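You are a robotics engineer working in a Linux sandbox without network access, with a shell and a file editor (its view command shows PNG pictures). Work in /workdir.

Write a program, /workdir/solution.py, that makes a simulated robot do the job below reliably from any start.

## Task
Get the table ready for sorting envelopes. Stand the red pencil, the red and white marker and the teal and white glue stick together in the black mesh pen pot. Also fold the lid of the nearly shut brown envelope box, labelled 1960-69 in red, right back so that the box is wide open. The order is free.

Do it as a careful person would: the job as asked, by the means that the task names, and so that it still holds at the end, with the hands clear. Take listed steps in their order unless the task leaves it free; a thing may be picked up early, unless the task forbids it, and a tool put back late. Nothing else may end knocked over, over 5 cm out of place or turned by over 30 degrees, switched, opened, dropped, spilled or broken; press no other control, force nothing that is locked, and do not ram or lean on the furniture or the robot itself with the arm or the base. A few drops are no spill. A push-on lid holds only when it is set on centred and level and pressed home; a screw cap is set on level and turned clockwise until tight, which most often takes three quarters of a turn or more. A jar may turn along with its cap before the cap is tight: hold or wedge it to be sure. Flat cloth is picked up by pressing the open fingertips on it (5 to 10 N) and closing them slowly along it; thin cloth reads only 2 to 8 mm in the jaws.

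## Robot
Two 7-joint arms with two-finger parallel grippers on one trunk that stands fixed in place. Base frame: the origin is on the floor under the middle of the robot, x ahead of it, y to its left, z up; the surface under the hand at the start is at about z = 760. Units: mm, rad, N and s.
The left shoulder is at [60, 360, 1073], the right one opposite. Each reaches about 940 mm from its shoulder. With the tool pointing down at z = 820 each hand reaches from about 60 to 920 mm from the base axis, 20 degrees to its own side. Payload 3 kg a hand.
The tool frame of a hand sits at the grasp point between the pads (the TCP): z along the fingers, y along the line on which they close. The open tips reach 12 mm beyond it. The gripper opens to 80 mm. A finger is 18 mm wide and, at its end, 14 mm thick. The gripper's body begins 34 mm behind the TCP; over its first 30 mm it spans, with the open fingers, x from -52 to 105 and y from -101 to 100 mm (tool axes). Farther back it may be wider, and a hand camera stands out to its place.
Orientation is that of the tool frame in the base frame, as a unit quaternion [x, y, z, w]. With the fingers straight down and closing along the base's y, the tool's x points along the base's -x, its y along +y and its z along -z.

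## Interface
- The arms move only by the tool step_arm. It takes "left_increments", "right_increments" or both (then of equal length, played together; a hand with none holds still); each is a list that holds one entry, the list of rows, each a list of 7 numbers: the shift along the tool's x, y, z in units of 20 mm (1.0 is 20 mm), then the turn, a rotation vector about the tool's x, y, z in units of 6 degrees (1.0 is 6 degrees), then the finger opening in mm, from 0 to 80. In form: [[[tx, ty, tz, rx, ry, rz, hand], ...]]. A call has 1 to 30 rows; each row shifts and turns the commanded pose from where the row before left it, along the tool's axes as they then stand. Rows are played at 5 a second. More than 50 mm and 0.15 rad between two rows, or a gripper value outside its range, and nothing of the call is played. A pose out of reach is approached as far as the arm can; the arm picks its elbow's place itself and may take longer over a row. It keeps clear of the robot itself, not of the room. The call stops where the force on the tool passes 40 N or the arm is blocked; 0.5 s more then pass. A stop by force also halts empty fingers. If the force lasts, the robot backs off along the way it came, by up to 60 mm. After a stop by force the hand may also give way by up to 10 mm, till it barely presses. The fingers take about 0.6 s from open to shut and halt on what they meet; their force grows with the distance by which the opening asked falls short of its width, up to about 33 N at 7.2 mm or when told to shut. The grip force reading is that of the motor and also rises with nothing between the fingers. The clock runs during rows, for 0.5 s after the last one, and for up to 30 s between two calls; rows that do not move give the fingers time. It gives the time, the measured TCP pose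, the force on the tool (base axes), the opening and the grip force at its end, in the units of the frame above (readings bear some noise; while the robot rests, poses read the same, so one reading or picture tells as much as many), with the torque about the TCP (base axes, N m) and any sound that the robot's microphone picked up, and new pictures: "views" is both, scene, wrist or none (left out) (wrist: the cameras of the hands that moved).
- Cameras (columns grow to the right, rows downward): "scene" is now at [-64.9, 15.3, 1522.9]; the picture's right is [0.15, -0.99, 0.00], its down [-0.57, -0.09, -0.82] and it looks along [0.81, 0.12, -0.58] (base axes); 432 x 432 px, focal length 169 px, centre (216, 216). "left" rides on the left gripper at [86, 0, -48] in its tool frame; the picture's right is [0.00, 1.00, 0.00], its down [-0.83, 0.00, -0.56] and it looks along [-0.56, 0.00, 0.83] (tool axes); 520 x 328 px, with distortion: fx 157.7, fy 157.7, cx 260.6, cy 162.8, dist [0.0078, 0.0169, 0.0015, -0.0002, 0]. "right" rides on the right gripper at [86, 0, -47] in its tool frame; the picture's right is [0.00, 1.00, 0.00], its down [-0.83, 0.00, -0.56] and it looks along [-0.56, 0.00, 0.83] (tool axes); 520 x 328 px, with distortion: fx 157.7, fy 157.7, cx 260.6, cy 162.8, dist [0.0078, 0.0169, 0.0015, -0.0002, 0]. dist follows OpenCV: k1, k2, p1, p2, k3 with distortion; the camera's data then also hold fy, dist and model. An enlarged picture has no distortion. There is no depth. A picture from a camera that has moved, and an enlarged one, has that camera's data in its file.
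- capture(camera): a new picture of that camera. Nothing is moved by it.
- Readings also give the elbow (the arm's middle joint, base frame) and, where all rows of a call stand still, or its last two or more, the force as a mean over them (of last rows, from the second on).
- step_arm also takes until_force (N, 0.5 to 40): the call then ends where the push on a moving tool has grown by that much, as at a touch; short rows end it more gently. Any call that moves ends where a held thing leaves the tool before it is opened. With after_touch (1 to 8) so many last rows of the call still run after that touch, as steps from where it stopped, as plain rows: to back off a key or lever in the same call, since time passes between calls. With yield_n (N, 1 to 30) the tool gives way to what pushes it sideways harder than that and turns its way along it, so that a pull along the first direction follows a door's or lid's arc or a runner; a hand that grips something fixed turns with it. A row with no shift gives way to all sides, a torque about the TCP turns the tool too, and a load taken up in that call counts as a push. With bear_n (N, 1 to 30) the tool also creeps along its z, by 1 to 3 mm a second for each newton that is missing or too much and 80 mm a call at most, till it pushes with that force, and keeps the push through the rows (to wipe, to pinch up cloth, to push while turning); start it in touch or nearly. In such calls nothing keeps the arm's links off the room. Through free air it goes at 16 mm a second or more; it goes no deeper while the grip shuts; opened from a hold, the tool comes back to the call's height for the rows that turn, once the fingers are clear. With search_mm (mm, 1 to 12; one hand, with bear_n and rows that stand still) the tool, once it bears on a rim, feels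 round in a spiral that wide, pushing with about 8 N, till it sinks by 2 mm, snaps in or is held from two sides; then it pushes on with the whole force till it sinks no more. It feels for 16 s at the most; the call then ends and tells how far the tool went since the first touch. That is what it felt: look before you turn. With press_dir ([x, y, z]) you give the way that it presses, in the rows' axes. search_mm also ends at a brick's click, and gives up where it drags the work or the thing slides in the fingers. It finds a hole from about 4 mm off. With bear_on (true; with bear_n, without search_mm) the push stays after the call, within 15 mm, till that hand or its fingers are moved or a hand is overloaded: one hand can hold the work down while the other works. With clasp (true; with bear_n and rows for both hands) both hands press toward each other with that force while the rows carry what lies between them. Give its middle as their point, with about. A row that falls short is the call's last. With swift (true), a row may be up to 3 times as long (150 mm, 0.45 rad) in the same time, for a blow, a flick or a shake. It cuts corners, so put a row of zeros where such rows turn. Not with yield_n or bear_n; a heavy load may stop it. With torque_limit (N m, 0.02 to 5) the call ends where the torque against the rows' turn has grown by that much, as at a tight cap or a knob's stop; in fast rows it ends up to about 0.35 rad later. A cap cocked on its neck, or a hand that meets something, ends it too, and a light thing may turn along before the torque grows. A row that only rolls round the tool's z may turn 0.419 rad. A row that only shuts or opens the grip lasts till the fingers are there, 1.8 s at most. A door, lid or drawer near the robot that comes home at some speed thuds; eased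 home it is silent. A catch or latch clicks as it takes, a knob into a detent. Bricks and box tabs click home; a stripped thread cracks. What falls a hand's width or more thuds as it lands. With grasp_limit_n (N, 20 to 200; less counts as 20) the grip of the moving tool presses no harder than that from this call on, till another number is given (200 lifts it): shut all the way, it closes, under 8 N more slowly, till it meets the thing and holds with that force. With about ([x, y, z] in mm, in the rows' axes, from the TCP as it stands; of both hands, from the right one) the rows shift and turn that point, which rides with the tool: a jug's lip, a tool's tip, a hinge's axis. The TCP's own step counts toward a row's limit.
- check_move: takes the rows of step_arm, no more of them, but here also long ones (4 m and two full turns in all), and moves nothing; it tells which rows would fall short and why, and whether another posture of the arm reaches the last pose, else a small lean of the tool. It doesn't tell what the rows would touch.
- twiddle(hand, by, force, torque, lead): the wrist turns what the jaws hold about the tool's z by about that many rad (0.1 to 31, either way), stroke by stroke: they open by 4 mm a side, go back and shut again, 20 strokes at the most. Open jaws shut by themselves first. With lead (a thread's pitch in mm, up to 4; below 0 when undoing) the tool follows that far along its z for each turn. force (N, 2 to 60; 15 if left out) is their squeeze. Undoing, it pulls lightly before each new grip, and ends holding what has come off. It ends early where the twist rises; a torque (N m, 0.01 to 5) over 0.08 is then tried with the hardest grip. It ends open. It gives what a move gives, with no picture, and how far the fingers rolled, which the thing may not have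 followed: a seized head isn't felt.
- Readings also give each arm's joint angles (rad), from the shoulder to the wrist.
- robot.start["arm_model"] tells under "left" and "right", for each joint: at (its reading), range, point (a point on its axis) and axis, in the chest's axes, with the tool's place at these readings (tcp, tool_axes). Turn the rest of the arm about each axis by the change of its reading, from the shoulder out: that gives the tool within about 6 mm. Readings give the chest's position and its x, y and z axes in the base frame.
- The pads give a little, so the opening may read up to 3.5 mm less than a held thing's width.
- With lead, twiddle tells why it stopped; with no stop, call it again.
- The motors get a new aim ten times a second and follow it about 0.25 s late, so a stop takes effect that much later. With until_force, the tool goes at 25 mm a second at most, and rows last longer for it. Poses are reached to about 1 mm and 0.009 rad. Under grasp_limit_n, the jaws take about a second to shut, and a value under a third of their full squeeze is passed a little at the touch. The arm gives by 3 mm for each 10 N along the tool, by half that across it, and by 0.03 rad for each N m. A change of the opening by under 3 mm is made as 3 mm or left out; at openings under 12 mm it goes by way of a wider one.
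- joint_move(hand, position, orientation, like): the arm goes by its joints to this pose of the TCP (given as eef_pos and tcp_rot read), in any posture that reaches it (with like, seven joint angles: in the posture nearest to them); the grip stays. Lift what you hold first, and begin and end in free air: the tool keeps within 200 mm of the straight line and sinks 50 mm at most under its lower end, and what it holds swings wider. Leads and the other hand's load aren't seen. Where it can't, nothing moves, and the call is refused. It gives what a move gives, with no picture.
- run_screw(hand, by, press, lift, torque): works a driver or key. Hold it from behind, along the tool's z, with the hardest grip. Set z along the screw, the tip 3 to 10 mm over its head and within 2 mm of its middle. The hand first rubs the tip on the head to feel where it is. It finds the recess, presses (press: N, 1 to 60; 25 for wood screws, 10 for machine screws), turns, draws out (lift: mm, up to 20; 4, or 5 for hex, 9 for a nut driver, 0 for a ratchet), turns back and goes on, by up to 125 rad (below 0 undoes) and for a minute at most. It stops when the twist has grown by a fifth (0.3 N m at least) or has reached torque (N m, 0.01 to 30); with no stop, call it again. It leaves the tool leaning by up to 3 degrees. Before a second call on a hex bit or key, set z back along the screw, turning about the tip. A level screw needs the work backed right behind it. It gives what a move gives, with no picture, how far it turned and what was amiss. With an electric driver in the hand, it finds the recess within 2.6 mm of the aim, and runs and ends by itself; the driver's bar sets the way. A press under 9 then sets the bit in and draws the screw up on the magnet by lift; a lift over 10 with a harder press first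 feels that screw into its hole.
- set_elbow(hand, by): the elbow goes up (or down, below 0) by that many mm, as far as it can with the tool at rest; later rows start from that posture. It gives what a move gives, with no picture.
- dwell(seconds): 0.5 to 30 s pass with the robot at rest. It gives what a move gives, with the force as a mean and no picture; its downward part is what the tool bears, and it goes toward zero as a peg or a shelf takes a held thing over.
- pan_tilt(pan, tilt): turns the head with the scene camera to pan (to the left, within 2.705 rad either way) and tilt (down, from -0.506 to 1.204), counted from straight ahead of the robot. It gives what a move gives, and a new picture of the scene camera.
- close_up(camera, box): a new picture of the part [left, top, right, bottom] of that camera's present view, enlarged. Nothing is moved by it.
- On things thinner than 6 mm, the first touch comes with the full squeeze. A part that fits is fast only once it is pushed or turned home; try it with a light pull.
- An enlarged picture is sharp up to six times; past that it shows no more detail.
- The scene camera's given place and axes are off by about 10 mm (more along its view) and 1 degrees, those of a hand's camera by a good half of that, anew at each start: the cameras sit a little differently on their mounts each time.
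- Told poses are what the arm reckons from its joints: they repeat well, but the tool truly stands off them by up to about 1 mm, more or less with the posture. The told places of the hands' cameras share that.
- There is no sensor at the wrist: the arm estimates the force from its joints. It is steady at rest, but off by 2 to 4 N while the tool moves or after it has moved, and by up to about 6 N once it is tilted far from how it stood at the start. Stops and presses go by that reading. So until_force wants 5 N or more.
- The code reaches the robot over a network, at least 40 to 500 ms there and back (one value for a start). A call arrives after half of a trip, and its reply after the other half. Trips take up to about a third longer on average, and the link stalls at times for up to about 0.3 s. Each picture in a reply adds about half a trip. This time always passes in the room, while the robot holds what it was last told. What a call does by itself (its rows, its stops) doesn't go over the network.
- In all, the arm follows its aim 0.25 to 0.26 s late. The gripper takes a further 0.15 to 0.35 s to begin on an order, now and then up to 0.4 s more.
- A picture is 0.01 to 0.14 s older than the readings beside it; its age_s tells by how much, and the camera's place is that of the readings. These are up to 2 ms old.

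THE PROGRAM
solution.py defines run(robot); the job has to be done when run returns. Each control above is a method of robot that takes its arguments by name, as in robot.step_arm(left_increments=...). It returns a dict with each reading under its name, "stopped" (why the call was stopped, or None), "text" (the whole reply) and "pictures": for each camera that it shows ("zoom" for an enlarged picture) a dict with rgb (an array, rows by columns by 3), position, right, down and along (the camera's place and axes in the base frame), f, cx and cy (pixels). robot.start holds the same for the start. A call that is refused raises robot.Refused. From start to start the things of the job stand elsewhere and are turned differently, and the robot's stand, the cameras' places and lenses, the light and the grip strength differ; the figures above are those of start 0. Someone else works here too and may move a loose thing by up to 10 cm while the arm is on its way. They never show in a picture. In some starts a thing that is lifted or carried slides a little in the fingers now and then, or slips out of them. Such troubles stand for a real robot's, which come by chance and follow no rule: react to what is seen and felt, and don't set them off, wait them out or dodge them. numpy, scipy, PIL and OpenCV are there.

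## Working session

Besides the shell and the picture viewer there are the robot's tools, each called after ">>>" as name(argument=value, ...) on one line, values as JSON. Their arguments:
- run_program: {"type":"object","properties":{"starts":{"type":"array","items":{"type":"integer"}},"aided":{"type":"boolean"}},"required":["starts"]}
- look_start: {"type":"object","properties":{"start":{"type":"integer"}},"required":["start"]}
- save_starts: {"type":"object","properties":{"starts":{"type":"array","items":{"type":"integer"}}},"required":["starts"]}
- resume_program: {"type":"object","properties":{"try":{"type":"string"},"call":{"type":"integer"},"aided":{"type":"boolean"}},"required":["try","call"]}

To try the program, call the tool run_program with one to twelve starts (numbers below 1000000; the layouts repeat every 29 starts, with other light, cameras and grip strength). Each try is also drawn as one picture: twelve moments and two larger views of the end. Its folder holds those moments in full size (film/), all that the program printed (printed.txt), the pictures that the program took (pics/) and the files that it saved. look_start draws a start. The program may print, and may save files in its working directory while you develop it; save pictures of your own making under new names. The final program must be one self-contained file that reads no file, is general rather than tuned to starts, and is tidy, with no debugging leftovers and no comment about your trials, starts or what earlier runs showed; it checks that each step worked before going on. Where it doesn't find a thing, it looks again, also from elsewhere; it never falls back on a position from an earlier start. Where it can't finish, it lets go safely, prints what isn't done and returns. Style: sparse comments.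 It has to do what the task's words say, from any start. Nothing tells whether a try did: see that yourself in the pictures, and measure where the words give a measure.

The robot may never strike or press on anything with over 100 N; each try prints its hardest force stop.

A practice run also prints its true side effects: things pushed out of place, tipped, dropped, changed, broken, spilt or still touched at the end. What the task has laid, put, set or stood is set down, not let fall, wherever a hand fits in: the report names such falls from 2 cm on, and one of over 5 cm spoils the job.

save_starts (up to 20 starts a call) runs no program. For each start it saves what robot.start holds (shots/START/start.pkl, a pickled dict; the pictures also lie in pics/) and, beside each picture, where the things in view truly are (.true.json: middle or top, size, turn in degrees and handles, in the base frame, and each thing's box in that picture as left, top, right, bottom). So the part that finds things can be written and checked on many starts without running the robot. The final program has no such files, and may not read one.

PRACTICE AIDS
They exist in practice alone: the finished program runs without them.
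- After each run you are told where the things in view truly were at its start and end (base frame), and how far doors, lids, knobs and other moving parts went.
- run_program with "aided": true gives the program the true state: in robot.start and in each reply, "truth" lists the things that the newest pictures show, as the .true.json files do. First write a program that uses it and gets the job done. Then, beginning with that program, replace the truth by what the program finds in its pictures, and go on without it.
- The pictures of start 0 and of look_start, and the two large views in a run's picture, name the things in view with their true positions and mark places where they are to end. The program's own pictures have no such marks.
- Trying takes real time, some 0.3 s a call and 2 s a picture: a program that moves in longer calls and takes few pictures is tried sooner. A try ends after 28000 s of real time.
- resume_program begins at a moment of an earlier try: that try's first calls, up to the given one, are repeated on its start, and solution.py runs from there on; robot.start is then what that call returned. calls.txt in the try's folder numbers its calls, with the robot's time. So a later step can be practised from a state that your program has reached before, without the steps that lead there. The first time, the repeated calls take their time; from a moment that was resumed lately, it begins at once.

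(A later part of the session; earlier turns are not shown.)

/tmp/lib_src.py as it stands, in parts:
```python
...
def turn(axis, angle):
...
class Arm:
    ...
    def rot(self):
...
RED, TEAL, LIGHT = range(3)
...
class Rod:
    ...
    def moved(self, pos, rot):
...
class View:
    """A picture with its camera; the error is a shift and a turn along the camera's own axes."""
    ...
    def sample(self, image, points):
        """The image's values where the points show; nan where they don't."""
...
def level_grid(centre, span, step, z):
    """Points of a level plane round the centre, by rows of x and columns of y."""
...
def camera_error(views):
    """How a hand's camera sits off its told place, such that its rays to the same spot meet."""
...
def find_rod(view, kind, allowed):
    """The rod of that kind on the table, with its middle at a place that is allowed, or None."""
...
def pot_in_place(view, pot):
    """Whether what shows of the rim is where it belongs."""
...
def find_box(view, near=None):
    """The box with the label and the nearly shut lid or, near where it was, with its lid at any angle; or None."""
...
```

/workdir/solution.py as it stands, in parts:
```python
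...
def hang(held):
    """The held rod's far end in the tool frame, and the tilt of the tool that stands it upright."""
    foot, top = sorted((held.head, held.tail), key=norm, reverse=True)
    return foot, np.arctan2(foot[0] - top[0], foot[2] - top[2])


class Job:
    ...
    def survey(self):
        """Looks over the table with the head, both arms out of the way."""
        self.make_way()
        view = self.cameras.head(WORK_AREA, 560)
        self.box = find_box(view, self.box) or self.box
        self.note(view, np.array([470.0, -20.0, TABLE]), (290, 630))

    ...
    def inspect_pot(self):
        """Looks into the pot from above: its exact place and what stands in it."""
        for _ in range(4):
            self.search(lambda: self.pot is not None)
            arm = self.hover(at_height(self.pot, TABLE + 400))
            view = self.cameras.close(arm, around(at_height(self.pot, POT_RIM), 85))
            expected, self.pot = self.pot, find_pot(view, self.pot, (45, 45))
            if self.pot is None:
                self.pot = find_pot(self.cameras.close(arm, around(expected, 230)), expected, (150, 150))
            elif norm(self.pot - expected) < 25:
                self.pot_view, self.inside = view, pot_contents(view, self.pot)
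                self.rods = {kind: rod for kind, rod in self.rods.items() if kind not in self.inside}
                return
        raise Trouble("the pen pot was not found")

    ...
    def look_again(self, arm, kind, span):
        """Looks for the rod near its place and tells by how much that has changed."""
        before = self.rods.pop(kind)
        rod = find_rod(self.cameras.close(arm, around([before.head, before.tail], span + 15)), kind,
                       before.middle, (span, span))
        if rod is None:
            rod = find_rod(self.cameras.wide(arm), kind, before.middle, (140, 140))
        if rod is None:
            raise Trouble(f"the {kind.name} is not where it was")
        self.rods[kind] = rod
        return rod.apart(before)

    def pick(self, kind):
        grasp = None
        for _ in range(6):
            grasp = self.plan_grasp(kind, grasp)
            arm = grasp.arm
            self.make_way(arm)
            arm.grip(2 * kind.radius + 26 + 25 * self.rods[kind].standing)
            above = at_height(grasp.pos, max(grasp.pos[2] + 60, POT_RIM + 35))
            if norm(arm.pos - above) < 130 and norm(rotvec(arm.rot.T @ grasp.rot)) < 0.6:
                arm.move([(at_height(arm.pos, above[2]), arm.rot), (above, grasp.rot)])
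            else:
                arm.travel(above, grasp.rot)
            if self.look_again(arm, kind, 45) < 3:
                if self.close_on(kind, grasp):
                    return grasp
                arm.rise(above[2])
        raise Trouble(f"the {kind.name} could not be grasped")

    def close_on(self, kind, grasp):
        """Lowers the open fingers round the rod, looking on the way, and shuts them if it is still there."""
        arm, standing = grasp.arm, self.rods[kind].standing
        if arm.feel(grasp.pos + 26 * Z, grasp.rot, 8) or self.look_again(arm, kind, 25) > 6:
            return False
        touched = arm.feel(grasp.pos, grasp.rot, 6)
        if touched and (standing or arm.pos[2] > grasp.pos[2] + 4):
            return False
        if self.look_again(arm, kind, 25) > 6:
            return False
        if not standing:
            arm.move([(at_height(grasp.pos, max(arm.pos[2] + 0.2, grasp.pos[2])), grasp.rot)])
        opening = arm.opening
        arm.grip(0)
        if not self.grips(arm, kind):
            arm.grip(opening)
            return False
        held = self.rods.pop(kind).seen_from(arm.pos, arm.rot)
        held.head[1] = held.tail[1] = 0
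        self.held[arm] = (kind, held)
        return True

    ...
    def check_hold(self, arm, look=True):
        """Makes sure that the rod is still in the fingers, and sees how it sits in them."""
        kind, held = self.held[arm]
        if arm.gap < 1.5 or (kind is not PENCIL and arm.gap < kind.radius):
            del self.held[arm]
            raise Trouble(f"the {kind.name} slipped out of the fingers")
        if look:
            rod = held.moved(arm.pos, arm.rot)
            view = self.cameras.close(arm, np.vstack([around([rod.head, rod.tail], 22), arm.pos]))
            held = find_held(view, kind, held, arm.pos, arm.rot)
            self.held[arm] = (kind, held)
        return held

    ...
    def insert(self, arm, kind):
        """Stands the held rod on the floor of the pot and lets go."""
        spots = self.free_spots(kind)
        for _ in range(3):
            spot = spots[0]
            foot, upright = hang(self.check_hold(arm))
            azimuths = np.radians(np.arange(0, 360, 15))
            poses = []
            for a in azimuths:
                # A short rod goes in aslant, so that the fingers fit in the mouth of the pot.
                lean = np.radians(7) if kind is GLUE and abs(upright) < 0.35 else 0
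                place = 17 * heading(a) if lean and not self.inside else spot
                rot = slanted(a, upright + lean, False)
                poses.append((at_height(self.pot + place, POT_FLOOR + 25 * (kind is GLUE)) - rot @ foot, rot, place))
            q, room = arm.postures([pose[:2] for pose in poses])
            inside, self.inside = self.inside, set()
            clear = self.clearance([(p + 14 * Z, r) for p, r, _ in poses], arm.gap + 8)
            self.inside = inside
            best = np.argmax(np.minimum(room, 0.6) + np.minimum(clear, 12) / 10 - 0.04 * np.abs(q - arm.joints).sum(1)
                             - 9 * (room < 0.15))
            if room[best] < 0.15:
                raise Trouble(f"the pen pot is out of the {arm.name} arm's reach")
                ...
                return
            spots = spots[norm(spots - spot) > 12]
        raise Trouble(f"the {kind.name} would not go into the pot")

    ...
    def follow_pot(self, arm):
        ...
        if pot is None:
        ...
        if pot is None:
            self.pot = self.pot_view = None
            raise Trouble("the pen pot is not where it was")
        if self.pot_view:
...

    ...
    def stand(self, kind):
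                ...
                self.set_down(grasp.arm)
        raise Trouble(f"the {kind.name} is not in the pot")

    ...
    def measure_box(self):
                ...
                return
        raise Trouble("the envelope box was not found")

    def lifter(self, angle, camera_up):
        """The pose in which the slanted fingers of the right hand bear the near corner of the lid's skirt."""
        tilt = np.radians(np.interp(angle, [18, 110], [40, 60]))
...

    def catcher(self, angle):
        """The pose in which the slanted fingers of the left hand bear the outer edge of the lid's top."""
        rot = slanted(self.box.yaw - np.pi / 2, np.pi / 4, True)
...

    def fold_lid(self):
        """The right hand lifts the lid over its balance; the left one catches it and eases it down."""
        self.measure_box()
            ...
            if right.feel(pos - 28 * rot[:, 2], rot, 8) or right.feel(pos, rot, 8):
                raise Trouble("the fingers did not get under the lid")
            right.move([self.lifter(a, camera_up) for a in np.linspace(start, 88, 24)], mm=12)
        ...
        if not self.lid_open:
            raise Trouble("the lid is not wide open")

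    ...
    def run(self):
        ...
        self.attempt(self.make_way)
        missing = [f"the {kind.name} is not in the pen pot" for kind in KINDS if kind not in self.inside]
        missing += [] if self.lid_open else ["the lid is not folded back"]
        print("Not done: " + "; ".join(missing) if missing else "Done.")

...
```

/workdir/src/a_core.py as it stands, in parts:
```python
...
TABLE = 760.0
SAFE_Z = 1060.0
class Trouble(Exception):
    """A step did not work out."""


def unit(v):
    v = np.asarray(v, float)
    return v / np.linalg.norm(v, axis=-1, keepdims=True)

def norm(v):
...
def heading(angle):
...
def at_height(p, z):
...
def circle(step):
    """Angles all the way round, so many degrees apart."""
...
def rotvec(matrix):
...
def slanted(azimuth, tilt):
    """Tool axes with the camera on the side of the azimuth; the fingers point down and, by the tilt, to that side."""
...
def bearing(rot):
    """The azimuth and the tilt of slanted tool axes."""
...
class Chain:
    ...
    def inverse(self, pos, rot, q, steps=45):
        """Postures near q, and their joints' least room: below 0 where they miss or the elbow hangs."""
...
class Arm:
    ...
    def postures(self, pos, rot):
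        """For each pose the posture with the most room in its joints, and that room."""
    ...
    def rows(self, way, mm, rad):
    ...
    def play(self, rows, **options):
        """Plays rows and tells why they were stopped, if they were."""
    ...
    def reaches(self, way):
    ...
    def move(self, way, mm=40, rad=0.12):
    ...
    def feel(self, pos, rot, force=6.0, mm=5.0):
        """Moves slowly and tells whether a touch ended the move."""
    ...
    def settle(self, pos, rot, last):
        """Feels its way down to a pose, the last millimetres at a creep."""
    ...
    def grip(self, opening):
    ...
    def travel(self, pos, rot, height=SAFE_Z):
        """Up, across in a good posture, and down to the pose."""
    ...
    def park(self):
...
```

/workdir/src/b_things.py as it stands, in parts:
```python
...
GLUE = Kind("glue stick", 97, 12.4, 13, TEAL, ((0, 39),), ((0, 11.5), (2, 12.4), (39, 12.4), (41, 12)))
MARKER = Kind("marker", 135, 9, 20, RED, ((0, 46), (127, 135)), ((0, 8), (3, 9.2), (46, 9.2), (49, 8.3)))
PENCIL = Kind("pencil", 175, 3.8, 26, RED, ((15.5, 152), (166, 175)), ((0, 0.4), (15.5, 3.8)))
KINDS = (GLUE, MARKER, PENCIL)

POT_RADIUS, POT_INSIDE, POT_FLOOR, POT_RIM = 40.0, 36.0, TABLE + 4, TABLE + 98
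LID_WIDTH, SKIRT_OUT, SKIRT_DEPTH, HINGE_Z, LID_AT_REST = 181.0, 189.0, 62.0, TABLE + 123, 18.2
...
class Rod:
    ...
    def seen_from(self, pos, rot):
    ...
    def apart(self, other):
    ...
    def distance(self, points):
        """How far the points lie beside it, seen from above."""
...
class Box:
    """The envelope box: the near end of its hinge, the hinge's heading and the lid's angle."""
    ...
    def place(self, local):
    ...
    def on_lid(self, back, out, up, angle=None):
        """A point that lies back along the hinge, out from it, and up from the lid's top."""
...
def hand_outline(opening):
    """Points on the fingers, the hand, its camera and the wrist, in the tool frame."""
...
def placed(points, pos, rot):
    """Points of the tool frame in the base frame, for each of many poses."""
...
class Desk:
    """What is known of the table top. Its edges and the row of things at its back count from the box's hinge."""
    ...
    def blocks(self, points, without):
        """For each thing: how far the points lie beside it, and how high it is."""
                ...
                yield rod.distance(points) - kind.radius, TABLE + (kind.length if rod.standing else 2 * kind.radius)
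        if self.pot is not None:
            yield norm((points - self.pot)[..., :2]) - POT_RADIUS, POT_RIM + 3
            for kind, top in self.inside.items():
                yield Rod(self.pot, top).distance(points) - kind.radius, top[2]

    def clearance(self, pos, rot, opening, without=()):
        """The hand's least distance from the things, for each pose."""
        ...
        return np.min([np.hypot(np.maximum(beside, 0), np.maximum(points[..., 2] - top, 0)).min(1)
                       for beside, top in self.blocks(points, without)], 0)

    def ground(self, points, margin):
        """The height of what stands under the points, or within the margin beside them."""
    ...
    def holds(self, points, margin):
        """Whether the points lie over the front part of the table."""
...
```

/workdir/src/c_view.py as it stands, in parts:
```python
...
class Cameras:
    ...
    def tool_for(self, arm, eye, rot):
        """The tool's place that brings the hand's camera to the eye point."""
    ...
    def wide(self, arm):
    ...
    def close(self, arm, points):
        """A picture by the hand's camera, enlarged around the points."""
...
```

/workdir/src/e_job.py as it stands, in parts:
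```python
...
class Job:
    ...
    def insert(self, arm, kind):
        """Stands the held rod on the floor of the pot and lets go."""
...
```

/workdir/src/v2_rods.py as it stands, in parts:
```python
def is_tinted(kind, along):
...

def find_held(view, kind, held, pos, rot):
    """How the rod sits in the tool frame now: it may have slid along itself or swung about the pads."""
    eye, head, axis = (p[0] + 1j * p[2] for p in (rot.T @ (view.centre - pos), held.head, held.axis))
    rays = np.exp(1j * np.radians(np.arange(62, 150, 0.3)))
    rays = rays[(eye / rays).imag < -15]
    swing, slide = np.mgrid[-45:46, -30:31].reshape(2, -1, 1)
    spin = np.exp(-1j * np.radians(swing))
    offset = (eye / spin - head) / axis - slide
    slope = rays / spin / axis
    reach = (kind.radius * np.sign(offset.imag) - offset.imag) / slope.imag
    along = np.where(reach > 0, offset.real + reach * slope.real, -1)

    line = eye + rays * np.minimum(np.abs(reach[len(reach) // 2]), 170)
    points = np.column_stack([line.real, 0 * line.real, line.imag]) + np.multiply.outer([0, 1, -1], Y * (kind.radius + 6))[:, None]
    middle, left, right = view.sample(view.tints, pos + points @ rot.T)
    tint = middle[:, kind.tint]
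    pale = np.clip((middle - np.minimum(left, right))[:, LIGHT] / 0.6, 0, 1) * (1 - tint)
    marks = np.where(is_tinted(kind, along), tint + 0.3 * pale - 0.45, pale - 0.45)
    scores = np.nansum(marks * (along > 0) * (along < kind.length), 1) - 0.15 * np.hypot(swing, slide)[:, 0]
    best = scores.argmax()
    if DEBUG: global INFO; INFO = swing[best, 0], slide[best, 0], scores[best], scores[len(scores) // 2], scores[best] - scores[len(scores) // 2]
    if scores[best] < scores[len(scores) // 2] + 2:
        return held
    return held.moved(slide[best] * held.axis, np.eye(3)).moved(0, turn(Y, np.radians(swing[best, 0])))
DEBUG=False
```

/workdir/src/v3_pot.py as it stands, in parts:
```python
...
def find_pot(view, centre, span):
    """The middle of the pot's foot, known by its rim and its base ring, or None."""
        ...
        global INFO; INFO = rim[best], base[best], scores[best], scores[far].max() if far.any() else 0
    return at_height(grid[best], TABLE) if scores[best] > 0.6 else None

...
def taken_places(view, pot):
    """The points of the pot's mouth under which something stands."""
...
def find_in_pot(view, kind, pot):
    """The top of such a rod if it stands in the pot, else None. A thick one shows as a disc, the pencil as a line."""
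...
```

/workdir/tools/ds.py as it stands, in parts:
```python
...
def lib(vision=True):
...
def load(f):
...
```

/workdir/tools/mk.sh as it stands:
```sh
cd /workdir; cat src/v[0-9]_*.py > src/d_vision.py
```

```bash
cd /workdir && python - <<'E'
s=open('src/v2_rods.py').read()
s=s[:s.index('def find_held')]+'''def find_held(view, kind, held, pos, rot):
    """How the rod sits in the tool frame now: it may have slid along itself or swung about the pads, most likely down.

    Rod and camera lie in the tool's plane of x and z, whose points are complex numbers here."""
    eye, head, axis, middle, up = (p[0] + 1j * p[2] for p in (
        rot.T @ (view.centre - pos), held.head, held.axis, held.middle, rot[2]))
    rays = np.exp(1j * np.radians(np.arange(62, 150, 0.3)))
    rays = rays[(eye / rays).imag < -15]
    swing, slide = np.mgrid[-45:46, -30:31].reshape(2, -1, 1)
    spin, unmoved = np.exp(-1j * np.radians(swing)), len(swing) // 2
    offset, slope = (eye / spin - head) / axis - slide, rays / spin / axis
    reach = (kind.radius * np.sign(offset.imag) - offset.imag) / slope.imag
    along = np.where(reach > 0, offset.real + reach * slope.real, -1)

    line = eye + rays * np.minimum(np.abs(reach[unmoved]), 170)
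    points = pos + np.column_stack([line.real, 0 * line.real, line.imag]) @ rot.T
    aside = rot[:, 1] * (kind.radius + 6)
    seen, left, right = view.sample(view.tints, np.array([points, points + aside, points - aside]))
    tint = seen[:, kind.tint]
    pale = np.clip((seen - np.minimum(left, right))[:, LIGHT] / 0.6, 0, 1) * (1 - tint)
    marks = np.where(is_tinted(kind, along), tint + 0.3 * pale, pale) - 0.45
    rise = (((middle + slide * axis) * spin - middle) * np.conj(up)).real
    doubt = 0.12 * np.hypot(swing * kind.length / 70, slide) + 0.4 * np.maximum(rise, 0)
    scores = np.nansum(marks * (along > 0) * (along < kind.length), 1) - doubt[:, 0]
    best = scores.argmax()
    if DEBUG: global INFO; INFO = swing[best, 0], slide[best, 0], scores[best], scores[unmoved], scores[best] - scores[unmoved]
    if scores[best] < scores[unmoved] + 4:
        return held
    return held.moved(slide[best] * held.axis, np.eye(3)).moved(0, turn(Y, np.radians(swing[best, 0])))
DEBUG=False
'''
open('src/v2_rods.py','w').write(s)
E
sh tools/mk.sh; python tools/theld.py runs/011* runs/012* runs/013* 2>&1 | tail -24
cat > tools/tfol.py <<'E'
import sys,time,re; sys.path.insert(0,'tools')
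from ds import *
np.set_printoptions(precision=2,suppress=True,linewidth=200)
L=lib(); L.DEBUG=True; E=pickle.load(open('view/errs.pk','rb'))
res=[];neg=[]
for r in sys.argv[1:]:
    for f in sorted(glob.glob(f'{r}/p*z_followpot.pkl'))[:6]:
        d=load(f)
        if 'pen pot' not in d['T']: continue
        v=L.View(d,E[r,d['cam']]); c=np.array(d['T']['pen pot']['centre'])
        ok=L.pot_in_place(v,c); res.append(L.INFO)
        if not ok: print(f,np.array(L.INFO))
        neg+=[L.pot_in_place(v,c+o) for o in ([15,5,0],[-30,20,0],[0,-60,0])]
a=np.array(res); print(len(a),np.sort(a[:,0])[:10],np.median(a,0),a.std(0),np.mean(neg))
E
python tools/tfol.py runs/011* runs/012* runs/013*; python tools/tpot.py runs/011* runs/012* runs/013* 2>&1 | grep -v followpot | cut -c1-150 | tail -50
```

```text
013_start12/p156_left_z_checkhold.pkl pencil 1 apart 15.0 centre err 13.1 (nominal 2.0) [  0.   -1.  114.8 114.    0.9]
013_start12/p156_left_z_checkhold.pkl pencil 2 apart 37.5 centre err 15.2 (nominal 2.0) [  0.   0. 115. 115.   0.]
013_start20/p168_left_z_checkhold.pkl pencil 1 apart 31.6 centre err 14.3 (nominal 1.8) [-11.   -2.   66.   45.2  20.8]
013_start25/p138_left_z_checkhold.pkl pencil 1 apart 33.3 centre err 14.7 (nominal 2.1) [-12.   -2.   71.8  59.1  12.7]
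013_start3/p079_left_z_checkhold.pkl glue 0 apart 14.0 centre err 1.9 (nominal 15.7) [ 0.  14.  41.8 25.8 16. ]
013_start3/p079_left_z_checkhold.pkl glue 1 apart 13.0 centre err 2.7 (nominal 15.7) [ 0.  28.  40.1  4.2 35.9]
013_start3/p079_left_z_checkhold.pkl glue 2 apart 13.0 centre err 2.8 (nominal 15.7) [-14.   13.   39.9  31.2   8.7]
013_start5/p145_left_z_checkhold.pkl marker 2 apart 28.4 centre err 10.8 (nominal 0.9) [  0.    3.  105.2  97.7   7.5]
013_start5/p176_left_z_checkhold.pkl pencil 1 apart 15.0 centre err 10.8 (nominal 4.5) [ 0.  -6.  90.2 87.8  2.4]
013_start5/p176_left_z_checkhold.pkl pencil 2 apart 38.1 centre err 17.9 (nominal 4.5) [ 0.   0.  90.6 90.6  0. ]
013_start6/p138_right_z_checkhold.pkl pencil 2 apart 20.2 centre err 12.4 (nominal 2.0) [-8.  14.  95.2 84.7 10.4]
013_start7/p144_left_z_checkhold.pkl pencil 2 apart 37.5 centre err 16.1 (nominal 1.7) [-15.    0.   98.9  95.6   3.3]
013_start8/p409_left_z_checkhold.pkl pencil 2 apart 24.7 centre err 11.2 (nominal 0.8) [-3.  -7.  36.7  8.2 28.5]
013_start8/p437_left_z_checkhold.pkl pencil 2 apart 22.5 centre err 10.8 (nominal 2.1) [-4.  -6.  30.8  7.8 22.9]
glue 0 21 median [0.  0.  1.5 0.8] 90% [0.  0.  3.  2.1] min [0.  0.  0.1 0. ]
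glue 1 21 median [ 1.   2.3  2.8 18.8] 90% [ 1.   4.1  4.  21.5] min [ 1.   1.5  1.6 15.2]
glue 2 21 median [ 2.   3.   3.1 11. ] 90% [ 2.   4.   4.5 12.6] min [2.  1.1 1.2 5.5]
marker 0 20 median [0.  0.  1.  1.6] 90% [0.  0.  2.4 3.3] min [0.  0.  0.2 0. ]
marker 1 20 median [ 1.   2.7  2.2 26.8] 90% [ 1.   3.8  3.6 37. ] min [ 1.   2.1  0.2 12.7]
marker 2 20 median [ 2.   1.7  1.5 14.7] 90% [ 2.   3.6  3.5 18.9] min [2.  1.1 0.3 5.9]
pencil 0 17 median [0.  0.  1.7 1.1] 90% [0.  0.  3.6 2.4] min [0.  0.  0.2 0. ]
pencil 1 17 median [ 1.   6.4  5.8 12.1] 90% [ 1.  21.6 13.6 25.3] min [1.  3.8 1.4 0.9]
pencil 2 17 median [ 2.  20.2 11.2 11.1] 90% [ 2.  37.8 19.7 32.1] min [2.  1.1 0.6 0. ]
0.021824455809319156 0.06210470199584961
runs/013_start12/p160_left_z_followpot.pkl [  0.    0.   -2.1 -19.6]
51 [0.   0.45 0.46 0.5  0.52 0.52 0.53 0.56 0.57 0.57] [0.62 0.39 0.   0.7 ] [0.11 0.1  1.71 3.12] 0.026143790849673203
runs/013_start6/p126_right_z_inspectpot.pkl [ 0.1  -3.    0.74  0.66  1.28  0.23  0.03]
z_inspectpot 91 91 mean [ 0.4  -0.68  0.82  0.7   1.38  0.26  0.03] 
 std [0.78 0.87 0.06 0.06 0.1  0.05 0.  ] 
 min [-1.3  -3.    0.62  0.45  1.03  0.16  0.03] 
 max [2.2  1.2  0.89 0.77 1.5  0.38 0.04]
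 std [1.57 1.08 0.06 0.18 0.18 0.1  0.  ] 
 min [-4.8  -3.    0.45  0.08  0.66  0.1   0.02] 
 max [4.3  2.6  0.77 0.72 1.3  0.59 0.02]
011_start0/p033_sce [-0.6 15.9] [0.78 0.59 1.26 0.58] 0.1
012_start1/p033_sce [-11.39 -14.54] [0.8  0.48 1.24 0.54] 0.1
012_start1/p507_sce [ -8.47 -17.67] [0.65 0.37 0.95 0.57] 0.1
012_start13/p033_sc [18.43 -3.64] [0.8  0.59 1.28 0.59] 0.1
012_start15/p033_sc [12.07  7.4 ] [0.73 0.61 1.23 0.69] 0.1
012_start15/p220_sc [15.09  9.3 ] [0.64 0.47 1.04 0.58] 0.1
012_start2/p033_sce [ 7.28 34.93] [0.79 0.61 1.28 0.48] 0.1
012_start26/p033_sc [4.05 2.04] [0.77 0.65 1.32 0.53] 0.1
012_start4/p033_sce [-7.38 14.65] [0.74 0.57 1.2  0.47] 0.1
012_start4/p352_sce [-9.03 14.62] [0.72 0.49 1.14 0.55] 0.1
013_start10/p033_sc [21.95  5.27] [0.83 0.49 1.26 0.66] 0.1
013_start11/p033_sc [-14.36   6.4 ] [0.75 0.61 1.25 0.79] 0.1
013_start12/p033_sc [-17.88   1.88] [0.75 0.72 1.32 0.54] 0.1
013_start2/p033_sce [ 7.28 34.93] [0.77 0.62 1.27 0.48] 0.1
013_start2/p626_sce [ 7.28 34.93] [0.68 0.5  1.09 0.48] 0.1
013_start20/p033_sc [0.56 8.81] [0.84 0.62 1.35 0.84] 0.1
013_start20/p182_sc [3.2  3.26] [0.65 0.56 1.1  0.64] 0.1
013_start25/p033_sc [  6.12 -11.43] [0.8  0.5  1.24 0.57] 0.1
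013_start3/p033_sce [-4.89  7.16] [0.73 0.56 1.2  0.51] 0.1
013_start3/p937_sce [-4.9   7.14] [0.71 0.55 1.18 0.48] 0.1
013_start5/p033_sce [ 0.8  -4.88] [0.73 0.52 1.16 0.5 ] 0.1
013_start5/p232_sce [ 0.81 -3.21] [0.51 0.42 0.86 0.45] 0.1
013_start6/p033_sce [14.6  -3.98] [0.73 0.59 1.21 0.54] 0.1
013_start7/p033_sce [-4.93 -7.21] [0.8  0.57 1.27 0.56] 0.1
013_start8/p033_sce [12.75 -4.8 ] [0.8  0.51 1.24 0.55] 0.1
013_start8/p778_sce [16.02 -4.81] [0.59 0.45 0.97 0.54] 0.1
013_start9/p033_sce [-33.89   4.88] [0.76 0.6  1.25 0.71] 0.1
013_start9/p230_sce [-33.89   4.86] [0.75 0.56 1.19 0.62] 0.1
```

```bash
cd /workdir && sed -i 's/scores\[best\] > 0.6 /scores[best] > 0.8 /' src/v3_pot.py && sh tools/mk.sh && cat > src/e_job.py <<'E'


# ---------------------------------------------------------------- the job

WORK_AREA = np.array([[x, y, z] for x in (190, 740) for y in (-640, 600) for z in (TABLE, TABLE + 140)])
POT = "pen pot"


@dataclass
class Grasp:
    arm: Arm
    pos: np.ndarray
    rot: np.ndarray
    direct: bool


def around(points, margin):
    points = np.atleast_2d(points)
    return np.vstack([points + margin * step for step in (X, -X, Y, -Y)])


def hang(held):
    """The held rod's far end in the tool frame, and the tilt of the tool that stands it upright."""
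    foot, top = sorted((held.head, held.tail), key=norm, reverse=True)
    return foot, -np.arctan2(foot[0] - top[0], foot[2] - top[2])


def tip_depth(tilt):
    """How far the fingertips reach below the tool's point."""
    return 12 * np.cos(tilt) + 9 * np.abs(np.sin(tilt)) + 1


class Job:
    def __init__(self, robot):
        self.state = dict(robot.start)
        self.left, self.right = self.arms = [Arm(robot, self.state, name) for name in ("left", "right")]
        self.cameras = Cameras(robot, self.state, self.arms)
        self.desk = Desk()
        self.last_seen, self.tried = {}, []
        self.lid_open = False

    # -- finding things

    def make_way(self, arm=None):
        for other in self.arms:
            if other is not arm:
                other.park()

    def calibrate(self, arm):
        self.make_way(arm)
        views = []
        for x, y, z, yaw, tilt in ((470, 250, 1070, 180, 0), (500, 380, 1060, 115, 10), (520, 60, 1070, 245, 10),
                                   (610, 220, 1060, 180, 35), (560, 200, 1090, 90, 35), (470, 200, 1060, 215, -22)):
            pose = np.array([x, y * arm.side, z], float), slanted(np.radians(yaw * arm.side), np.radians(tilt))
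            if views:
                arm.move([pose])
            else:
                arm.travel(*pose)
            views.append(self.cameras.wide(arm))
        arm.camera_error = camera_error(views)

    def survey(self):
        """Looks over the table with the head, both arms out of the way."""
        self.make_way()
        view = self.cameras.head(WORK_AREA, 560)
        if self.desk.box is None:
            self.measure_box(find_box(view))
        pot = find_pot(view, np.array([470.0, -20.0, TABLE]), (290, 630))
        if pot is not None:
            self.last_seen[POT] = pot
        for kind in KINDS:
            rod = kind not in self.desk.inside and find_rod(view, kind, lambda p, more: self.desk.holds(p, 40 + more))
            if rod:
                self.last_seen[kind] = rod.middle

    def measure_box(self, box):
        """Looks at the box's front from near by: where it was seen, or else along the back of the table."""
        arm = self.right
        for y in (100, 0, 200, -100):
            guess = box or Box(650, y, 0, LID_AT_REST)
            rot = slanted(guess.yaw + np.pi, 0)
            self.make_way(arm)
            arm.travel(self.cameras.tool_for(arm, guess.place([-190, -110, TABLE + 340]), rot), rot)
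            corners = guess.place([[x, y, z] for x in (-30, 150) for y in (-260, 70) for z in (TABLE, HINGE_Z + 70)])
            box = find_box(self.cameras.close(arm, corners) if box else self.cameras.wide(arm), box)
            if box and np.hypot(box.x - guess.x, box.y - guess.y) < 45:
                self.desk.box = box
                return
        raise Missing("the envelope box was not found")

    def hover(self, spot, height):
        """Brings a hand's camera over the spot, looking straight down."""
        rots, options = slanted(circle(30), np.radians(34)), []
        for arm in self.arms:
            pos = self.cameras.tool_for(arm, at_height(spot, TABLE + height), rots)
            q, room = arm.postures(pos, rots)
            cost = 0.06 * np.abs(q - arm.joints).sum(1) - np.minimum(room, 0.5) + 9 * (room < 0.1)
            options.append((cost.min(), arm, pos[cost.argmin()], rots[cost.argmin()]))
        _, arm, pos, rot = min(options, key=lambda option: option[0])
        self.make_way(arm)
        arm.travel(pos, rot, height=pos[2])
        return arm

    def places_to_look(self, thing):
        """Where it was last, then where the head sees it, then all along the table."""
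        if thing in self.last_seen:
            yield self.last_seen.pop(thing)
        self.survey()
        if thing in self.last_seen:
            yield self.last_seen.pop(thing)
        for x, y in ((-120, -330), (-250, -120), (-120, 30), (-250, 200), (-250, -430), (-180, -650)):
            yield self.desk.box.place([x, y, TABLE])

    def note_rods(self, view, spot, reach):
        """Brings up to date which rods are on the table within reach of the spot."""
        desk = self.desk

        def allowed(points, more):
            return desk.holds(points, more) & (norm((points - spot)[:, :2]) < reach + more)

        for kind in KINDS:
            rod = kind not in desk.inside and find_rod(view, kind, allowed)
            if rod:
                desk.rods[kind], self.last_seen[kind] = rod, rod.middle

    def locate(self, kind):
        self.desk.rods.pop(kind, None)
        for spot in self.places_to_look(kind):
            arm = self.hover(spot, 390)
            self.note_rods(self.cameras.close(arm, around(at_height(spot, TABLE), 210)), spot, 260)
            if kind in self.desk.rods:
                return
        raise Missing(f"the {kind.name} was not found")

    def inspect_pot(self):
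        """Looks into the pot from straight above: its exact place and what stands in it."""
        desk = self.desk
        for spot in self.places_to_look(POT):
            for _ in range(3):
                arm = self.hover(spot, 400)
                view = self.cameras.close(arm, around(at_height(spot, POT_RIM), 85))
                pot = find_pot(view, spot, (45, 45))
                if pot is not None and norm(pot - spot) < 20:
                    desk.pot = self.last_seen[POT] = pot
                    desk.taken = taken_places(view, pot)
                    tops = {kind: find_in_pot(view, kind, pot) for kind in KINDS if kind in self.handled}
                    desk.inside = {kind: top for kind, top in tops.items() if top is not None}
                    return
                spot = pot if pot is not None else find_pot(self.cameras.close(arm, around(spot, 230)), spot, (190, 190))
                if spot is None:
                    break
        raise Missing("the pen pot was not found")

    # -- grasping

    def rate(self, arm, pos, rot, opening, without=()):
        """How well each pose suits the arm; far below 0 where it does not."""
        clear = self.desk.clearance(pos, rot, opening, without)
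        room = np.full(len(pos), -1.0)
        if (clear > 5).any():
            room[clear > 5] = arm.postures(pos[clear > 5], rot[clear > 5])[1]
        return np.where(room > 0.15, np.minimum(room, 0.6) + np.minimum(clear, 25) / 20, -99)

    def grasp_options(self, kind):
        """Places, azimuths and tilts for the tool, the tilt that stands the rod up if it is held by an end, and merits."""
        rod, options = self.desk.rods[kind], []
        if rod.standing:
            top = at_height(rod.middle, TABLE + kind.length - 17)
            return [(top, a, tilt, tilt, -2 * abs(tilt)) for a in circle(15) for tilt in np.radians([0, -25, 25])]
        for top, down, merit in ((rod.tail, -rod.axis, 0), (rod.head, rod.axis, 1.0 * (kind is GLUE))):
            azimuth = np.arctan2(down[1], down[0])
            for tilt in np.radians([44, 35, 26]):
                pos = at_height(top + kind.inset * down, TABLE + tip_depth(tilt))
                options.append((pos, azimuth, tilt, tilt - np.pi / 2, merit + 1.5 * tilt))
            for tilt in np.radians([26, 0, -15]):
                for share in (0.12, 0.3, 0.5, 0.7, 0.88):
                    pos = at_height(top + share * kind.length * down, TABLE + tip_depth(tilt))
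                    options.append((pos, azimuth, tilt, None, -abs(share - 0.5) - abs(tilt)))
        return options

    def plan_grasp(self, kind, before=None):
        """A grasp from which the rod can go into the pot, or else one to bring it to a better place, or None."""
        pos, azimuth, tilt, upright, merit = zip(*self.grasp_options(kind))
        pos, rot, merit = np.array(pos), slanted(azimuth, tilt), np.array(merit)
        for tried in self.tried:
            merit -= 8 * ((norm(pos - tried.pos) < 8) & (norm(rotvec(tried.rot.T @ rot)) < 0.3))
        over_pot = at_height(self.desk.pot, POT_FLOOR + kind.length - kind.inset)
        best = (-10, None)
        for arm in self.arms:
            at_pot = {t: arm.postures(over_pot, slanted(circle(30), t))[1].max() for t in set(upright) - {None}}
            at_pot = np.array([at_pot.get(t, -1) for t in upright])
            scores = merit + self.rate(arm, pos, rot, self.opening_for(kind), [kind])
            scores += (at_pot > 0.3) * (10 + np.minimum(at_pot, 0.6))
            if before and before.arm is arm:
                scores += 0.5 - 0.3 * norm(rotvec(before.rot.T @ rot))
            i = scores.argmax()
            if scores[i] > best[0]:
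                best = (scores[i], Grasp(arm, pos[i], rot[i], at_pot[i] > 0.3))
        return best[1]

    def opening_for(self, kind):
        return 2 * kind.radius + (40 if self.desk.rods[kind].standing else 22)

    def look_again(self, arm, kind):
        """Looks for the rod near its place and tells by how much that has changed."""
        before = self.desk.rods.pop(kind)
        for reach in (30, 140):
            view = self.cameras.close(arm, around([before.head, before.tail], reach + 12))
            rod = find_rod(view, kind, lambda points, more: norm((points - before.middle)[:, :2]) < reach + more)
            if rod:
                self.desk.rods[kind], self.last_seen[kind] = rod, rod.middle
                return rod.apart(before)
        raise Trouble(f"the {kind.name} is not where it was")

    def pick(self, kind):
        """Grasps the rod, planning anew whenever it turns out to lie elsewhere; None if the hand has no room."""
        grasp = None
        for _ in range(5):
            grasp = self.plan_grasp(kind, grasp)
            if grasp is None:
                return None
            self.tried.append(grasp)
            arm = grasp.arm
            self.make_way(arm)
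            arm.grip(self.opening_for(kind))
            above = grasp.pos + 90 * Z
            if norm(arm.pos - above) < 12 and norm(rotvec(arm.rot.T @ grasp.rot)) < 0.1:
                arm.move([(above, grasp.rot)])
            else:
                arm.travel(above, grasp.rot)
            if self.look_again(arm, kind) > 3:
                self.tried.pop()
            elif self.close_on(kind, grasp):
                return grasp
            else:
                arm.rise(above[2])
        raise Trouble(f"the {kind.name} could not be grasped")

    def close_on(self, kind, grasp):
        """Lowers the open fingers round the rod, looking on the way, and shuts them if it is still there."""
        arm, opening = grasp.arm, grasp.arm.opening
        for height in (38, 3):
            if arm.feel(grasp.pos + height * Z, grasp.rot, 7) or self.look_again(arm, kind) > 6:
                return False
        if kind is PENCIL:
            arm.feel(grasp.pos, grasp.rot, mm=1.2)
        elif not self.desk.rods[kind].standing:
            arm.feel(grasp.pos + 1.5 * Z, grasp.rot, mm=1.2)
        arm.grip(0)
        self.handled.add(kind)
        if not 2 * kind.radius - 4.5 < arm.gap < 2 * kind.radius + 4:
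            arm.grip(opening)
            return False
        arm.kind, arm.held = kind, self.desk.rods.pop(kind).seen_from(arm.pos, arm.rot)
        arm.held.head[1] = arm.held.tail[1] = 0
        return True

    def push_clear(self, kind):
        """Pushes a rod that the hand has no room to grasp towards the open table, with the shut fingers."""
        desk, rod, pushes = self.desk, self.desk.rods[kind], []
        line = np.linspace(rod.head, rod.tail, 9)
        for way in heading(circle(30)):
            room = desk.room(line + np.multiply.outer([25, 50, 75], way)[:, None], [kind]).min(1)
            for spot in line[1::2]:
                behind = spot - np.multiply.outer(np.arange(0, 120, 2), way)
                merit = np.minimum(room, 110).mean() - 25 * abs(way @ rod.axis) - 0.2 * norm(spot - rod.middle)
                pushes.append((merit, behind[(rod.distance(behind) > kind.radius + 22).argmax()], spot + 65 * way))
        azimuth, tilt = np.array([(a, t) for a in circle(20) for t in np.radians([0, -20, 25, 42])]).T
        rot = slanted(azimuth, tilt)
        for _, start, end in sorted(pushes, key=lambda push: -push[0]):
            start, end = (at_height(p - 12 * rot[:, :, 2], TABLE + tip_depth(tilt) + 2) for p in (start, end))
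            scores = np.array([np.minimum(self.rate(arm, start, rot, 0), self.rate(arm, end, rot, 0, [kind]))
                               for arm in self.arms])
            if scores.max() > 0:
                which, i = np.unravel_index(scores.argmax(), scores.shape)
                arm = self.arms[which]
                self.make_way(arm)
                arm.grip(0)
                arm.travel(start[i] + 45 * Z, rot[i])
                if not arm.settle(start[i], rot[i], 3):
                    arm.feel(end[i], rot[i], 8)
                    arm.move([(arm.pos + 6 * unit(start[i] - end[i]), rot[i])])
                arm.rise()
                return
        raise Trouble(f"the hand has no room at the {kind.name}")

    # -- carrying

    def check_grip(self, arm):
        kind = arm.kind
        if arm.gap < 0.7 * kind.radius:
            arm.kind = arm.held = None
            self.last_seen[kind] = arm.pos
            raise Trouble(f"the {kind.name} slipped out of the fingers")

    def has_slid(self, arm):
        """Looks how the rod sits in the fingers, and tells whether that has changed."""
        self.check_grip(arm)
        before, rod = arm.held, arm.held.moved(arm.pos, arm.rot)
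        view = self.cameras.close(arm, np.vstack([around([rod.head, rod.tail], 35), arm.pos]))
        arm.held = find_held(view, arm.kind, before, arm.pos, arm.rot)
        return arm.held is not before

    def open_place(self, centre, radii, start, goal):
        """A place round the centre with much room, and not far off the way from the start to the goal."""
        places = centre + np.multiply.outer(radii, heading(circle(20))).reshape(-1, 3)
        detour = norm((places - start)[:, :2]) + norm((places - goal)[:, :2])
        return places[np.argmax(np.minimum(self.desk.room(places), 140) - 0.3 * detour)]

    def low_way(self, arm, stops):
        """A way through stops of (x, y, azimuth, tilt) for the rod's middle, as low as the things under it allow."""
        held, radius = arm.held, arm.kind.radius
        stops = np.array([[*(arm.pos + arm.rot @ held.middle)[:2], *bearing(arm.rot)], *stops])
        effort = np.cumsum(np.append(0, norm(np.diff(stops, axis=0) / [32, 32, 0.12, 0.12])))
        done = np.linspace(0, effort[-1], 3 * int(effort[-1] + 1) + 1)
        x, y, azimuth, tilt = (np.interp(done, effort, column) for column in stops.T)
        rot = slanted(azimuth, tilt)
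        pos = at_height(np.column_stack([x, y, x]) - rot @ held.middle, 0)
        aside = radius * np.cross(Y, held.axis)
        rod = placed(np.vstack([np.linspace(held.head, held.tail, 15) + s * aside for s in (-1, 1)]), pos, rot)
        hand = placed(hand_outline(arm.gap), pos, rot)
        margin = np.minimum(done / 2, 1)[:, None]
        z = np.maximum((self.desk.ground(rod, 22 * margin) + 20 - rod[..., 2]).max(1),
                       (self.desk.ground(hand, 10 * margin) + 12 - hand[..., 2]).max(1))
        return list(zip(at_height(pos, ndimage.maximum_filter1d(z, 5)), rot))[::3]

    def carry(self, arm, pos, rot, merit):
        """Takes the held rod to an open place near the best of the poses, and tells which that is."""
        (azimuth, tilt), (to_azimuth, to_tilt) = bearing(arm.rot), np.tile(bearing(rot), 2)
        turns = (to_azimuth - azimuth) % (2 * np.pi) - np.repeat([0, 2 * np.pi], len(pos))
        pos, rot = np.tile(pos, (2, 1)), np.tile(rot, (2, 1, 1))
        q, least = np.tile(arm.joints, (len(pos), 1)), 0.5
        for share in np.linspace(0, 1, 7):
            q, room = arm.chain.inverse(at_height(arm.pos + share * (pos - arm.pos), TABLE + 130),
                                        slanted(azimuth + share * turns, 0), q, 12)
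            least = np.minimum(least, room + 0.2)
        least = np.minimum(least, arm.chain.inverse(pos, rot, q, 25)[1])
        scores = np.tile(merit, 2) + least - 0.06 * np.abs(turns) - 9 * (least < 0.15)
        start = arm.pos + arm.rot @ arm.held.middle
        for i in np.argsort(-scores)[:8]:
            goal = pos[i] + rot[i] @ arm.held.middle
            near = self.open_place(goal, [0, 120], start, goal)
            away = self.open_place(start, [0, 50, 100], start, near)
            way = self.low_way(arm, [(*away[:2], azimuth, 0), (*near[:2], azimuth + turns[i], 0)])
            if arm.reaches(way[::len(way) // 20 + 1] + [way[-1], (pos[i] + 120 * Z, rot[i]), (pos[i], rot[i])]):
                arm.move(way, mm=48, rad=0.14)
                self.check_grip(arm)
                return i % len(merit)
        raise Trouble(f"the {arm.name} arm cannot carry the {arm.kind.name} there")

    def come_over(self, arm, pos, rot):
        """Goes on to a pose from near by, over whatever stands in between."""
        azimuth, tilt = bearing(rot)
        now = bearing(arm.rot)[0]
        azimuth = now + (azimuth - now + np.pi) % (2 * np.pi) - np.pi
        way = self.low_way(arm, [(*(pos + rot @ arm.held.middle)[:2], azimuth, tilt)])
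        arm.move(way + [(pos, rot)], mm=40, rad=0.14)
        self.check_grip(arm)

    def let_go(self, arm, by):
        arm.grip(arm.gap + by)
        arm.kind = arm.held = None
        arm.move([(arm.pos - 32 * arm.rot[:, 2] + 8 * Z, arm.rot)], mm=10)
        arm.rise(TABLE + 240)

    def rest_poses(self, arm, spot):
        """Poses all round in which the held rod stands or lies on the spot, as suits the grip."""
        upright = hang(arm.held)[1]
        standing = arm.kind is GLUE and abs(upright) < 0.6
        tilt = upright if standing else np.clip(upright - np.copysign(np.pi / 2, upright), -0.26, 0.77)
        rot = slanted(circle(30), tilt)
        rod = arm.held.moved(0, rot[0])
        depth = max(tip_depth(tilt), arm.kind.radius * (not standing) - min(rod.head[2], rod.tail[2]))
        return at_height(spot - rot @ arm.held.middle, TABLE + depth), rot

    def set_down(self, arm):
        """Puts the held rod on an open part of the table that both arms reach."""
        self.has_slid(arm)
        spots = at_height(level_grid(self.desk.box.place([-190, 0, 0]) * X, (70, 200), 20, 0).reshape(-1, 3), TABLE)
        spot = spots[np.argmax(np.minimum(self.desk.room(spots), 150) - 0.15 * np.abs(spots[:, 1]))]
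        pos, rot = self.rest_poses(arm, spot)
        i = self.carry(arm, pos, rot, self.rate(arm, pos, rot, arm.gap + 20))
        self.has_slid(arm)
        pos, rot = self.rest_poses(arm, spot)
        self.come_over(arm, pos[i] + 15 * Z, rot[i])
        arm.settle(pos[i] - 4 * Z, rot[i], 9)
        self.check_grip(arm)
        self.last_seen[arm.kind] = spot
        self.let_go(arm, 20)

    # -- into the pot

    def free_spot(self, kind, blocked):
        """A place in the pot with room all round; a thick rod goes near the wall, to leave room for the next."""
        spots = np.multiply.outer([0, 8, 14, 18, 22, 25], heading(circle(10))).reshape(-1, 3)
        taken = np.vstack([self.desk.taken, *blocked, self.desk.pot + 99 * X]) - self.desk.pot
        room = np.minimum(norm((spots[:, None] - taken)[..., :2]).min(1), POT_INSIDE + 1 - norm(spots)) - kind.radius
        return spots[np.argmax(room if kind is PENCIL else np.minimum(room, 6.5) + 0.2 * room + 0.15 * norm(spots))]

    def entries(self, arm, spot):
        """Poses all round that bring the rod as near to the pot's floor as the hand can go, and their merits."""
        desk, (foot, upright), azimuth = self.desk, hang(arm.held), circle(15)
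        if arm.kind is GLUE and not desk.inside:
            # It is no longer than the pot is deep, so it goes in aslant, with the fingers in the middle of the mouth.
            spot, upright = -16 * heading(azimuth), upright - np.radians(7)
        rot = slanted(azimuth, upright)
        pos = at_height(desk.pot + spot, POT_FLOOR - 6) - rot @ foot
        hand = placed(hand_outline(arm.gap + 6), pos, rot)
        over_rim = np.abs(norm((hand - desk.pot)[..., :2]) - POT_INSIDE - 6) < 7
        short = np.maximum((POT_RIM + 2 - hand[..., 2]) * over_rim, 0).max(1)
        pos = pos + short[:, None] * Z
        clear = desk.clearance(pos + 6 * Z, rot, arm.gap + 12, [POT])
        return pos, rot, np.minimum(clear, 10) / 8 - np.maximum(short - 6, 0) / 20 - 5 * (short > 24)

    def insert(self, arm):
        """Stands the held rod on the floor of the pot and lets go."""
        kind, blocked, i = arm.kind, [], None
        for _ in range(4):
            spot = self.free_spot(kind, blocked)
            if i is None:
                i = self.carry(arm, *self.entries(arm, spot))
                self.has_slid(arm)
            pos, rot = (part[i] for part in self.entries(arm, spot)[:2])
            foot = hang(arm.held)[0]
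            above = at_height(pos, POT_RIM + 18 - (rot @ foot)[2])
            self.come_over(arm, above, rot)
            if not pot_in_place(self.cameras.close(arm, around(at_height(self.desk.pot, POT_RIM), 62)), self.desk.pot):
                raise Trouble("the pen pot is not where it was")
            arm.settle(pos, rot, 12)
            self.check_grip(arm)
            foot = arm.pos + arm.rot @ foot
            if foot[2] < POT_FLOOR + 20:
                break
            blocked.append(foot)
            arm.move([(above, rot)], mm=20)
        else:
            raise Trouble(f"the {kind.name} would not go into the pot")
        if kind is not GLUE and norm(spot) > 5:
            lean = turn(np.cross(Z, spot), np.arctan2(max(POT_INSIDE - 3 - kind.radius - norm(spot), 0), 94))
            arm.move([(foot + 1.5 * Z + lean @ (arm.pos - foot), lean @ arm.rot)], mm=4, rad=0.03)
        self.last_seen[kind] = foot
        self.let_go(arm, 6 if kind is GLUE else 12)

    def stand(self, kind):
        for _ in range(6):
            if self.desk.taken is None:
                self.inspect_pot()
            if kind in self.desk.inside:
                return
            self.locate(kind)
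            grasp = self.pick(kind)
            if grasp is None:
                self.push_clear(kind)
            elif grasp.direct:
                self.insert(grasp.arm)
                self.desk.taken = None
            else:
                self.set_down(grasp.arm)
        raise Trouble(f"the {kind.name} is not in the pot")

    # -- the lid

    def lifter(self, angle, camera_up):
        """The pose in which the slanted fingers of the right hand bear the near corner of the lid's skirt."""
        box, side = self.desk.box, 1 if camera_up else -1
        rot = slanted(box.yaw + side * np.pi / 2, side * np.radians(np.interp(angle, [18, 110], [40, 60])))
        return box.on_lid(-3, SKIRT_OUT, -SKIRT_DEPTH, angle) + rot @ [-9 * side, 0, 7], rot

    def catcher(self, angle):
        """The pose in which the slanted fingers of the left hand bear the outer edge of the lid's top."""
        box = self.desk.box
        rot = slanted(box.yaw - np.pi / 2, np.pi / 4)
        if angle < 135:
            return box.on_lid(50, LID_WIDTH - 18, 2, angle) - rot @ [9, 0, 12], rot
        return box.on_lid(50, LID_WIDTH, 2, angle) + rot @ [-9, 0, 6], rot

    def fold_lid(self):
        """The right hand lifts the lid over its balance; the left one catches it and eases it down."""
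        self.measure_box(self.desk.box)
        box, left, right = self.desk.box, self.left, self.right
        if box.angle < 165:
            start = min(box.angle, 95) - 1.5
            pos, rot = self.lifter(start, False)
            camera_up = self.desk.clearance(np.array([pos, pos - 30 * rot[:, 2]]), rot[None], 0, [box]).min() < 8
            pos, rot = self.lifter(start, camera_up)
            right.grip(0)
            right.travel(pos - 32 * rot[:, 2] + 25 * Z, rot, SAFE_Z + 70 * (start > 40))
            if right.feel(pos - 28 * rot[:, 2], rot, 8) or right.feel(pos, rot, 8):
                raise Trouble("the fingers did not get under the lid")
            right.move([self.lifter(a, camera_up) for a in np.linspace(start, 88, 24)], mm=12)

            pos, rot = self.catcher(113)
            aside = turn(Z, box.yaw) @ Y
            left.grip(0)
            left.travel(pos + 90 * aside + 30 * Z, rot)
            left.move([(pos, rot)], mm=20)
            right.move([self.lifter(a, camera_up) for a in np.linspace(88, 106, 10)], mm=6)
            right.move([(right.pos - 90 * aside + 50 * Z, right.rot)], mm=25)
            left.move([self.catcher(a) for a in np.linspace(113, 170.5, 20)], mm=12)
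            left.move([(left.pos + 32 * aside, rot)], mm=3)
            left.move([(left.pos + 20 * aside + 100 * Z, rot)], mm=25)
        self.check_lid()
        if not self.lid_open:
            raise Trouble("the lid is not wide open")

    def check_lid(self):
        self.make_way()
        box = self.desk.box
        corners = box.place([[x, y, z] for x in (-60, 400) for y in (-250, 250) for z in (TABLE, HINGE_Z + 100)])
        seen = find_box(self.cameras.head(corners, 560), box)
        self.lid_open = bool(seen and seen.angle > 165)

    # -- all of it

    def recover(self):
        """Puts down what is held, takes the hands up, and has the pot looked at again."""
        for arm in self.arms:
            for step in (self.set_down, self.set_down, self.lower_and_release):
                try:
                    if arm.held:
                        step(arm)
                except Trouble as why:
                    print(why)
            if arm.pos[2] < SAFE_Z - 5:
                arm.play(arm.rows([(arm.pos - 25 * arm.rot[:, 2], arm.rot)], 15, 0.1))
                arm.rise()
        self.desk.taken = None

    def lower_and_release(self, arm):
        self.last_seen[arm.kind] = arm.pos
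        arm.feel(at_height(arm.pos, TABLE), arm.rot, mm=3)
        self.let_go(arm, 20)

    def attempt(self, step, *args, tries=3):
        """Tells whether the step worked within so many tries; a search in vain counts for many."""
        while tries > 0:
            try:
                step(*args)
                return True
            except Trouble as why:
                print(why)
                tries -= 7 if isinstance(why, Missing) else 1
                self.recover()
        return False

    def run(self):
        for arm in self.arms:
            self.attempt(self.calibrate, arm)
        if self.attempt(self.survey, tries=8):
            self.attempt(self.stand, GLUE, tries=14)
            self.attempt(self.fold_lid)
            self.attempt(self.stand, MARKER, tries=14)
            self.attempt(self.stand, PENCIL, tries=14)
        self.attempt(self.make_way)
        missing = [f"the {kind.name} is not in the pen pot" for kind in KINDS if kind not in self.desk.inside]
        missing += [] if self.lid_open else ["the lid is not folded back"]
        print("Not done: " + "; ".join(missing) if missing else "Done.")


def run(robot):
    Job(robot).run()
E
python - <<'E'
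s=open('/workdir/src/e_job.py').read()
s=s.replace('POT = "pen pot"\n','').replace("self.last_seen, self.tried = {}, []","self.last_seen, self.handled, self.tried = {}, set(), []")
open('/workdir/src/e_job.py','w').write(s)
s=open('/workdir/src/b_things.py').read()
s=s.replace("POT_RADIUS, POT_INSIDE,",'POT = "pen pot"\nPOT_RADIUS, POT_INSIDE,',1)
s=s.replace('''        if self.pot is not None:
            yield norm((points - self.pot)[..., :2]) - POT_RADIUS, POT_RIM + 3
            for kind, top in self.inside.items():
                yield Rod(self.pot, top).distance(points) - kind.radius, top[2]
''','''        if self.pot is not None and POT not in without:
            yield norm((points - self.pot)[..., :2]) - POT_RADIUS, POT_RIM + 3
        for kind, top in self.inside.items():
            yield Rod(top, top + (self.pot - top) / 4).distance(points) - kind.radius, top[2]
''')
s=s.replace("for beside, top in self.blocks(points, without)], 0)\n\n    def ground","for beside, top in self.blocks(points, without)], 0, initial=999)\n\n    def ground")
open('/workdir/src/b_things.py','w').write(s)
s=open('/workdir/src/a_core.py').read()
s=s.replace('''    """A step did not work out."""
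''','''    """A step did not work out."""


class Missing(Trouble):
    """A thing was looked for everywhere in vain."""
''')
open('/workdir/src/a_core.py','w').write(s)
E
sed -n 1,400p src/c_view.py | grep -n "def tool_for" -A3; python -c "import scipy,numpy;print(scipy.__version__,numpy.__version__)"; cat runs/013_start6/printed.txt | head -30
```

```text
64:    def tool_for(self, arm, eye, rot):
65-        """The tool's place that brings the hand's camera to the eye point."""
66-        return eye - rot @ self.mounts[arm.name][1]
67-
1.16.1 2.3.5
[39] glue l [554. 262.] 0 
[95] mark l [376. -12.] 44 
[126] penc r [449.  -8.] 44 
   [133] step_arm stopped: stopped in row 6 (right hand): the force on the tool passed its limit at 40 N (the readings are from after the stop); the commanded pose is now the measured one
Done.
real 330 cpu 2
```

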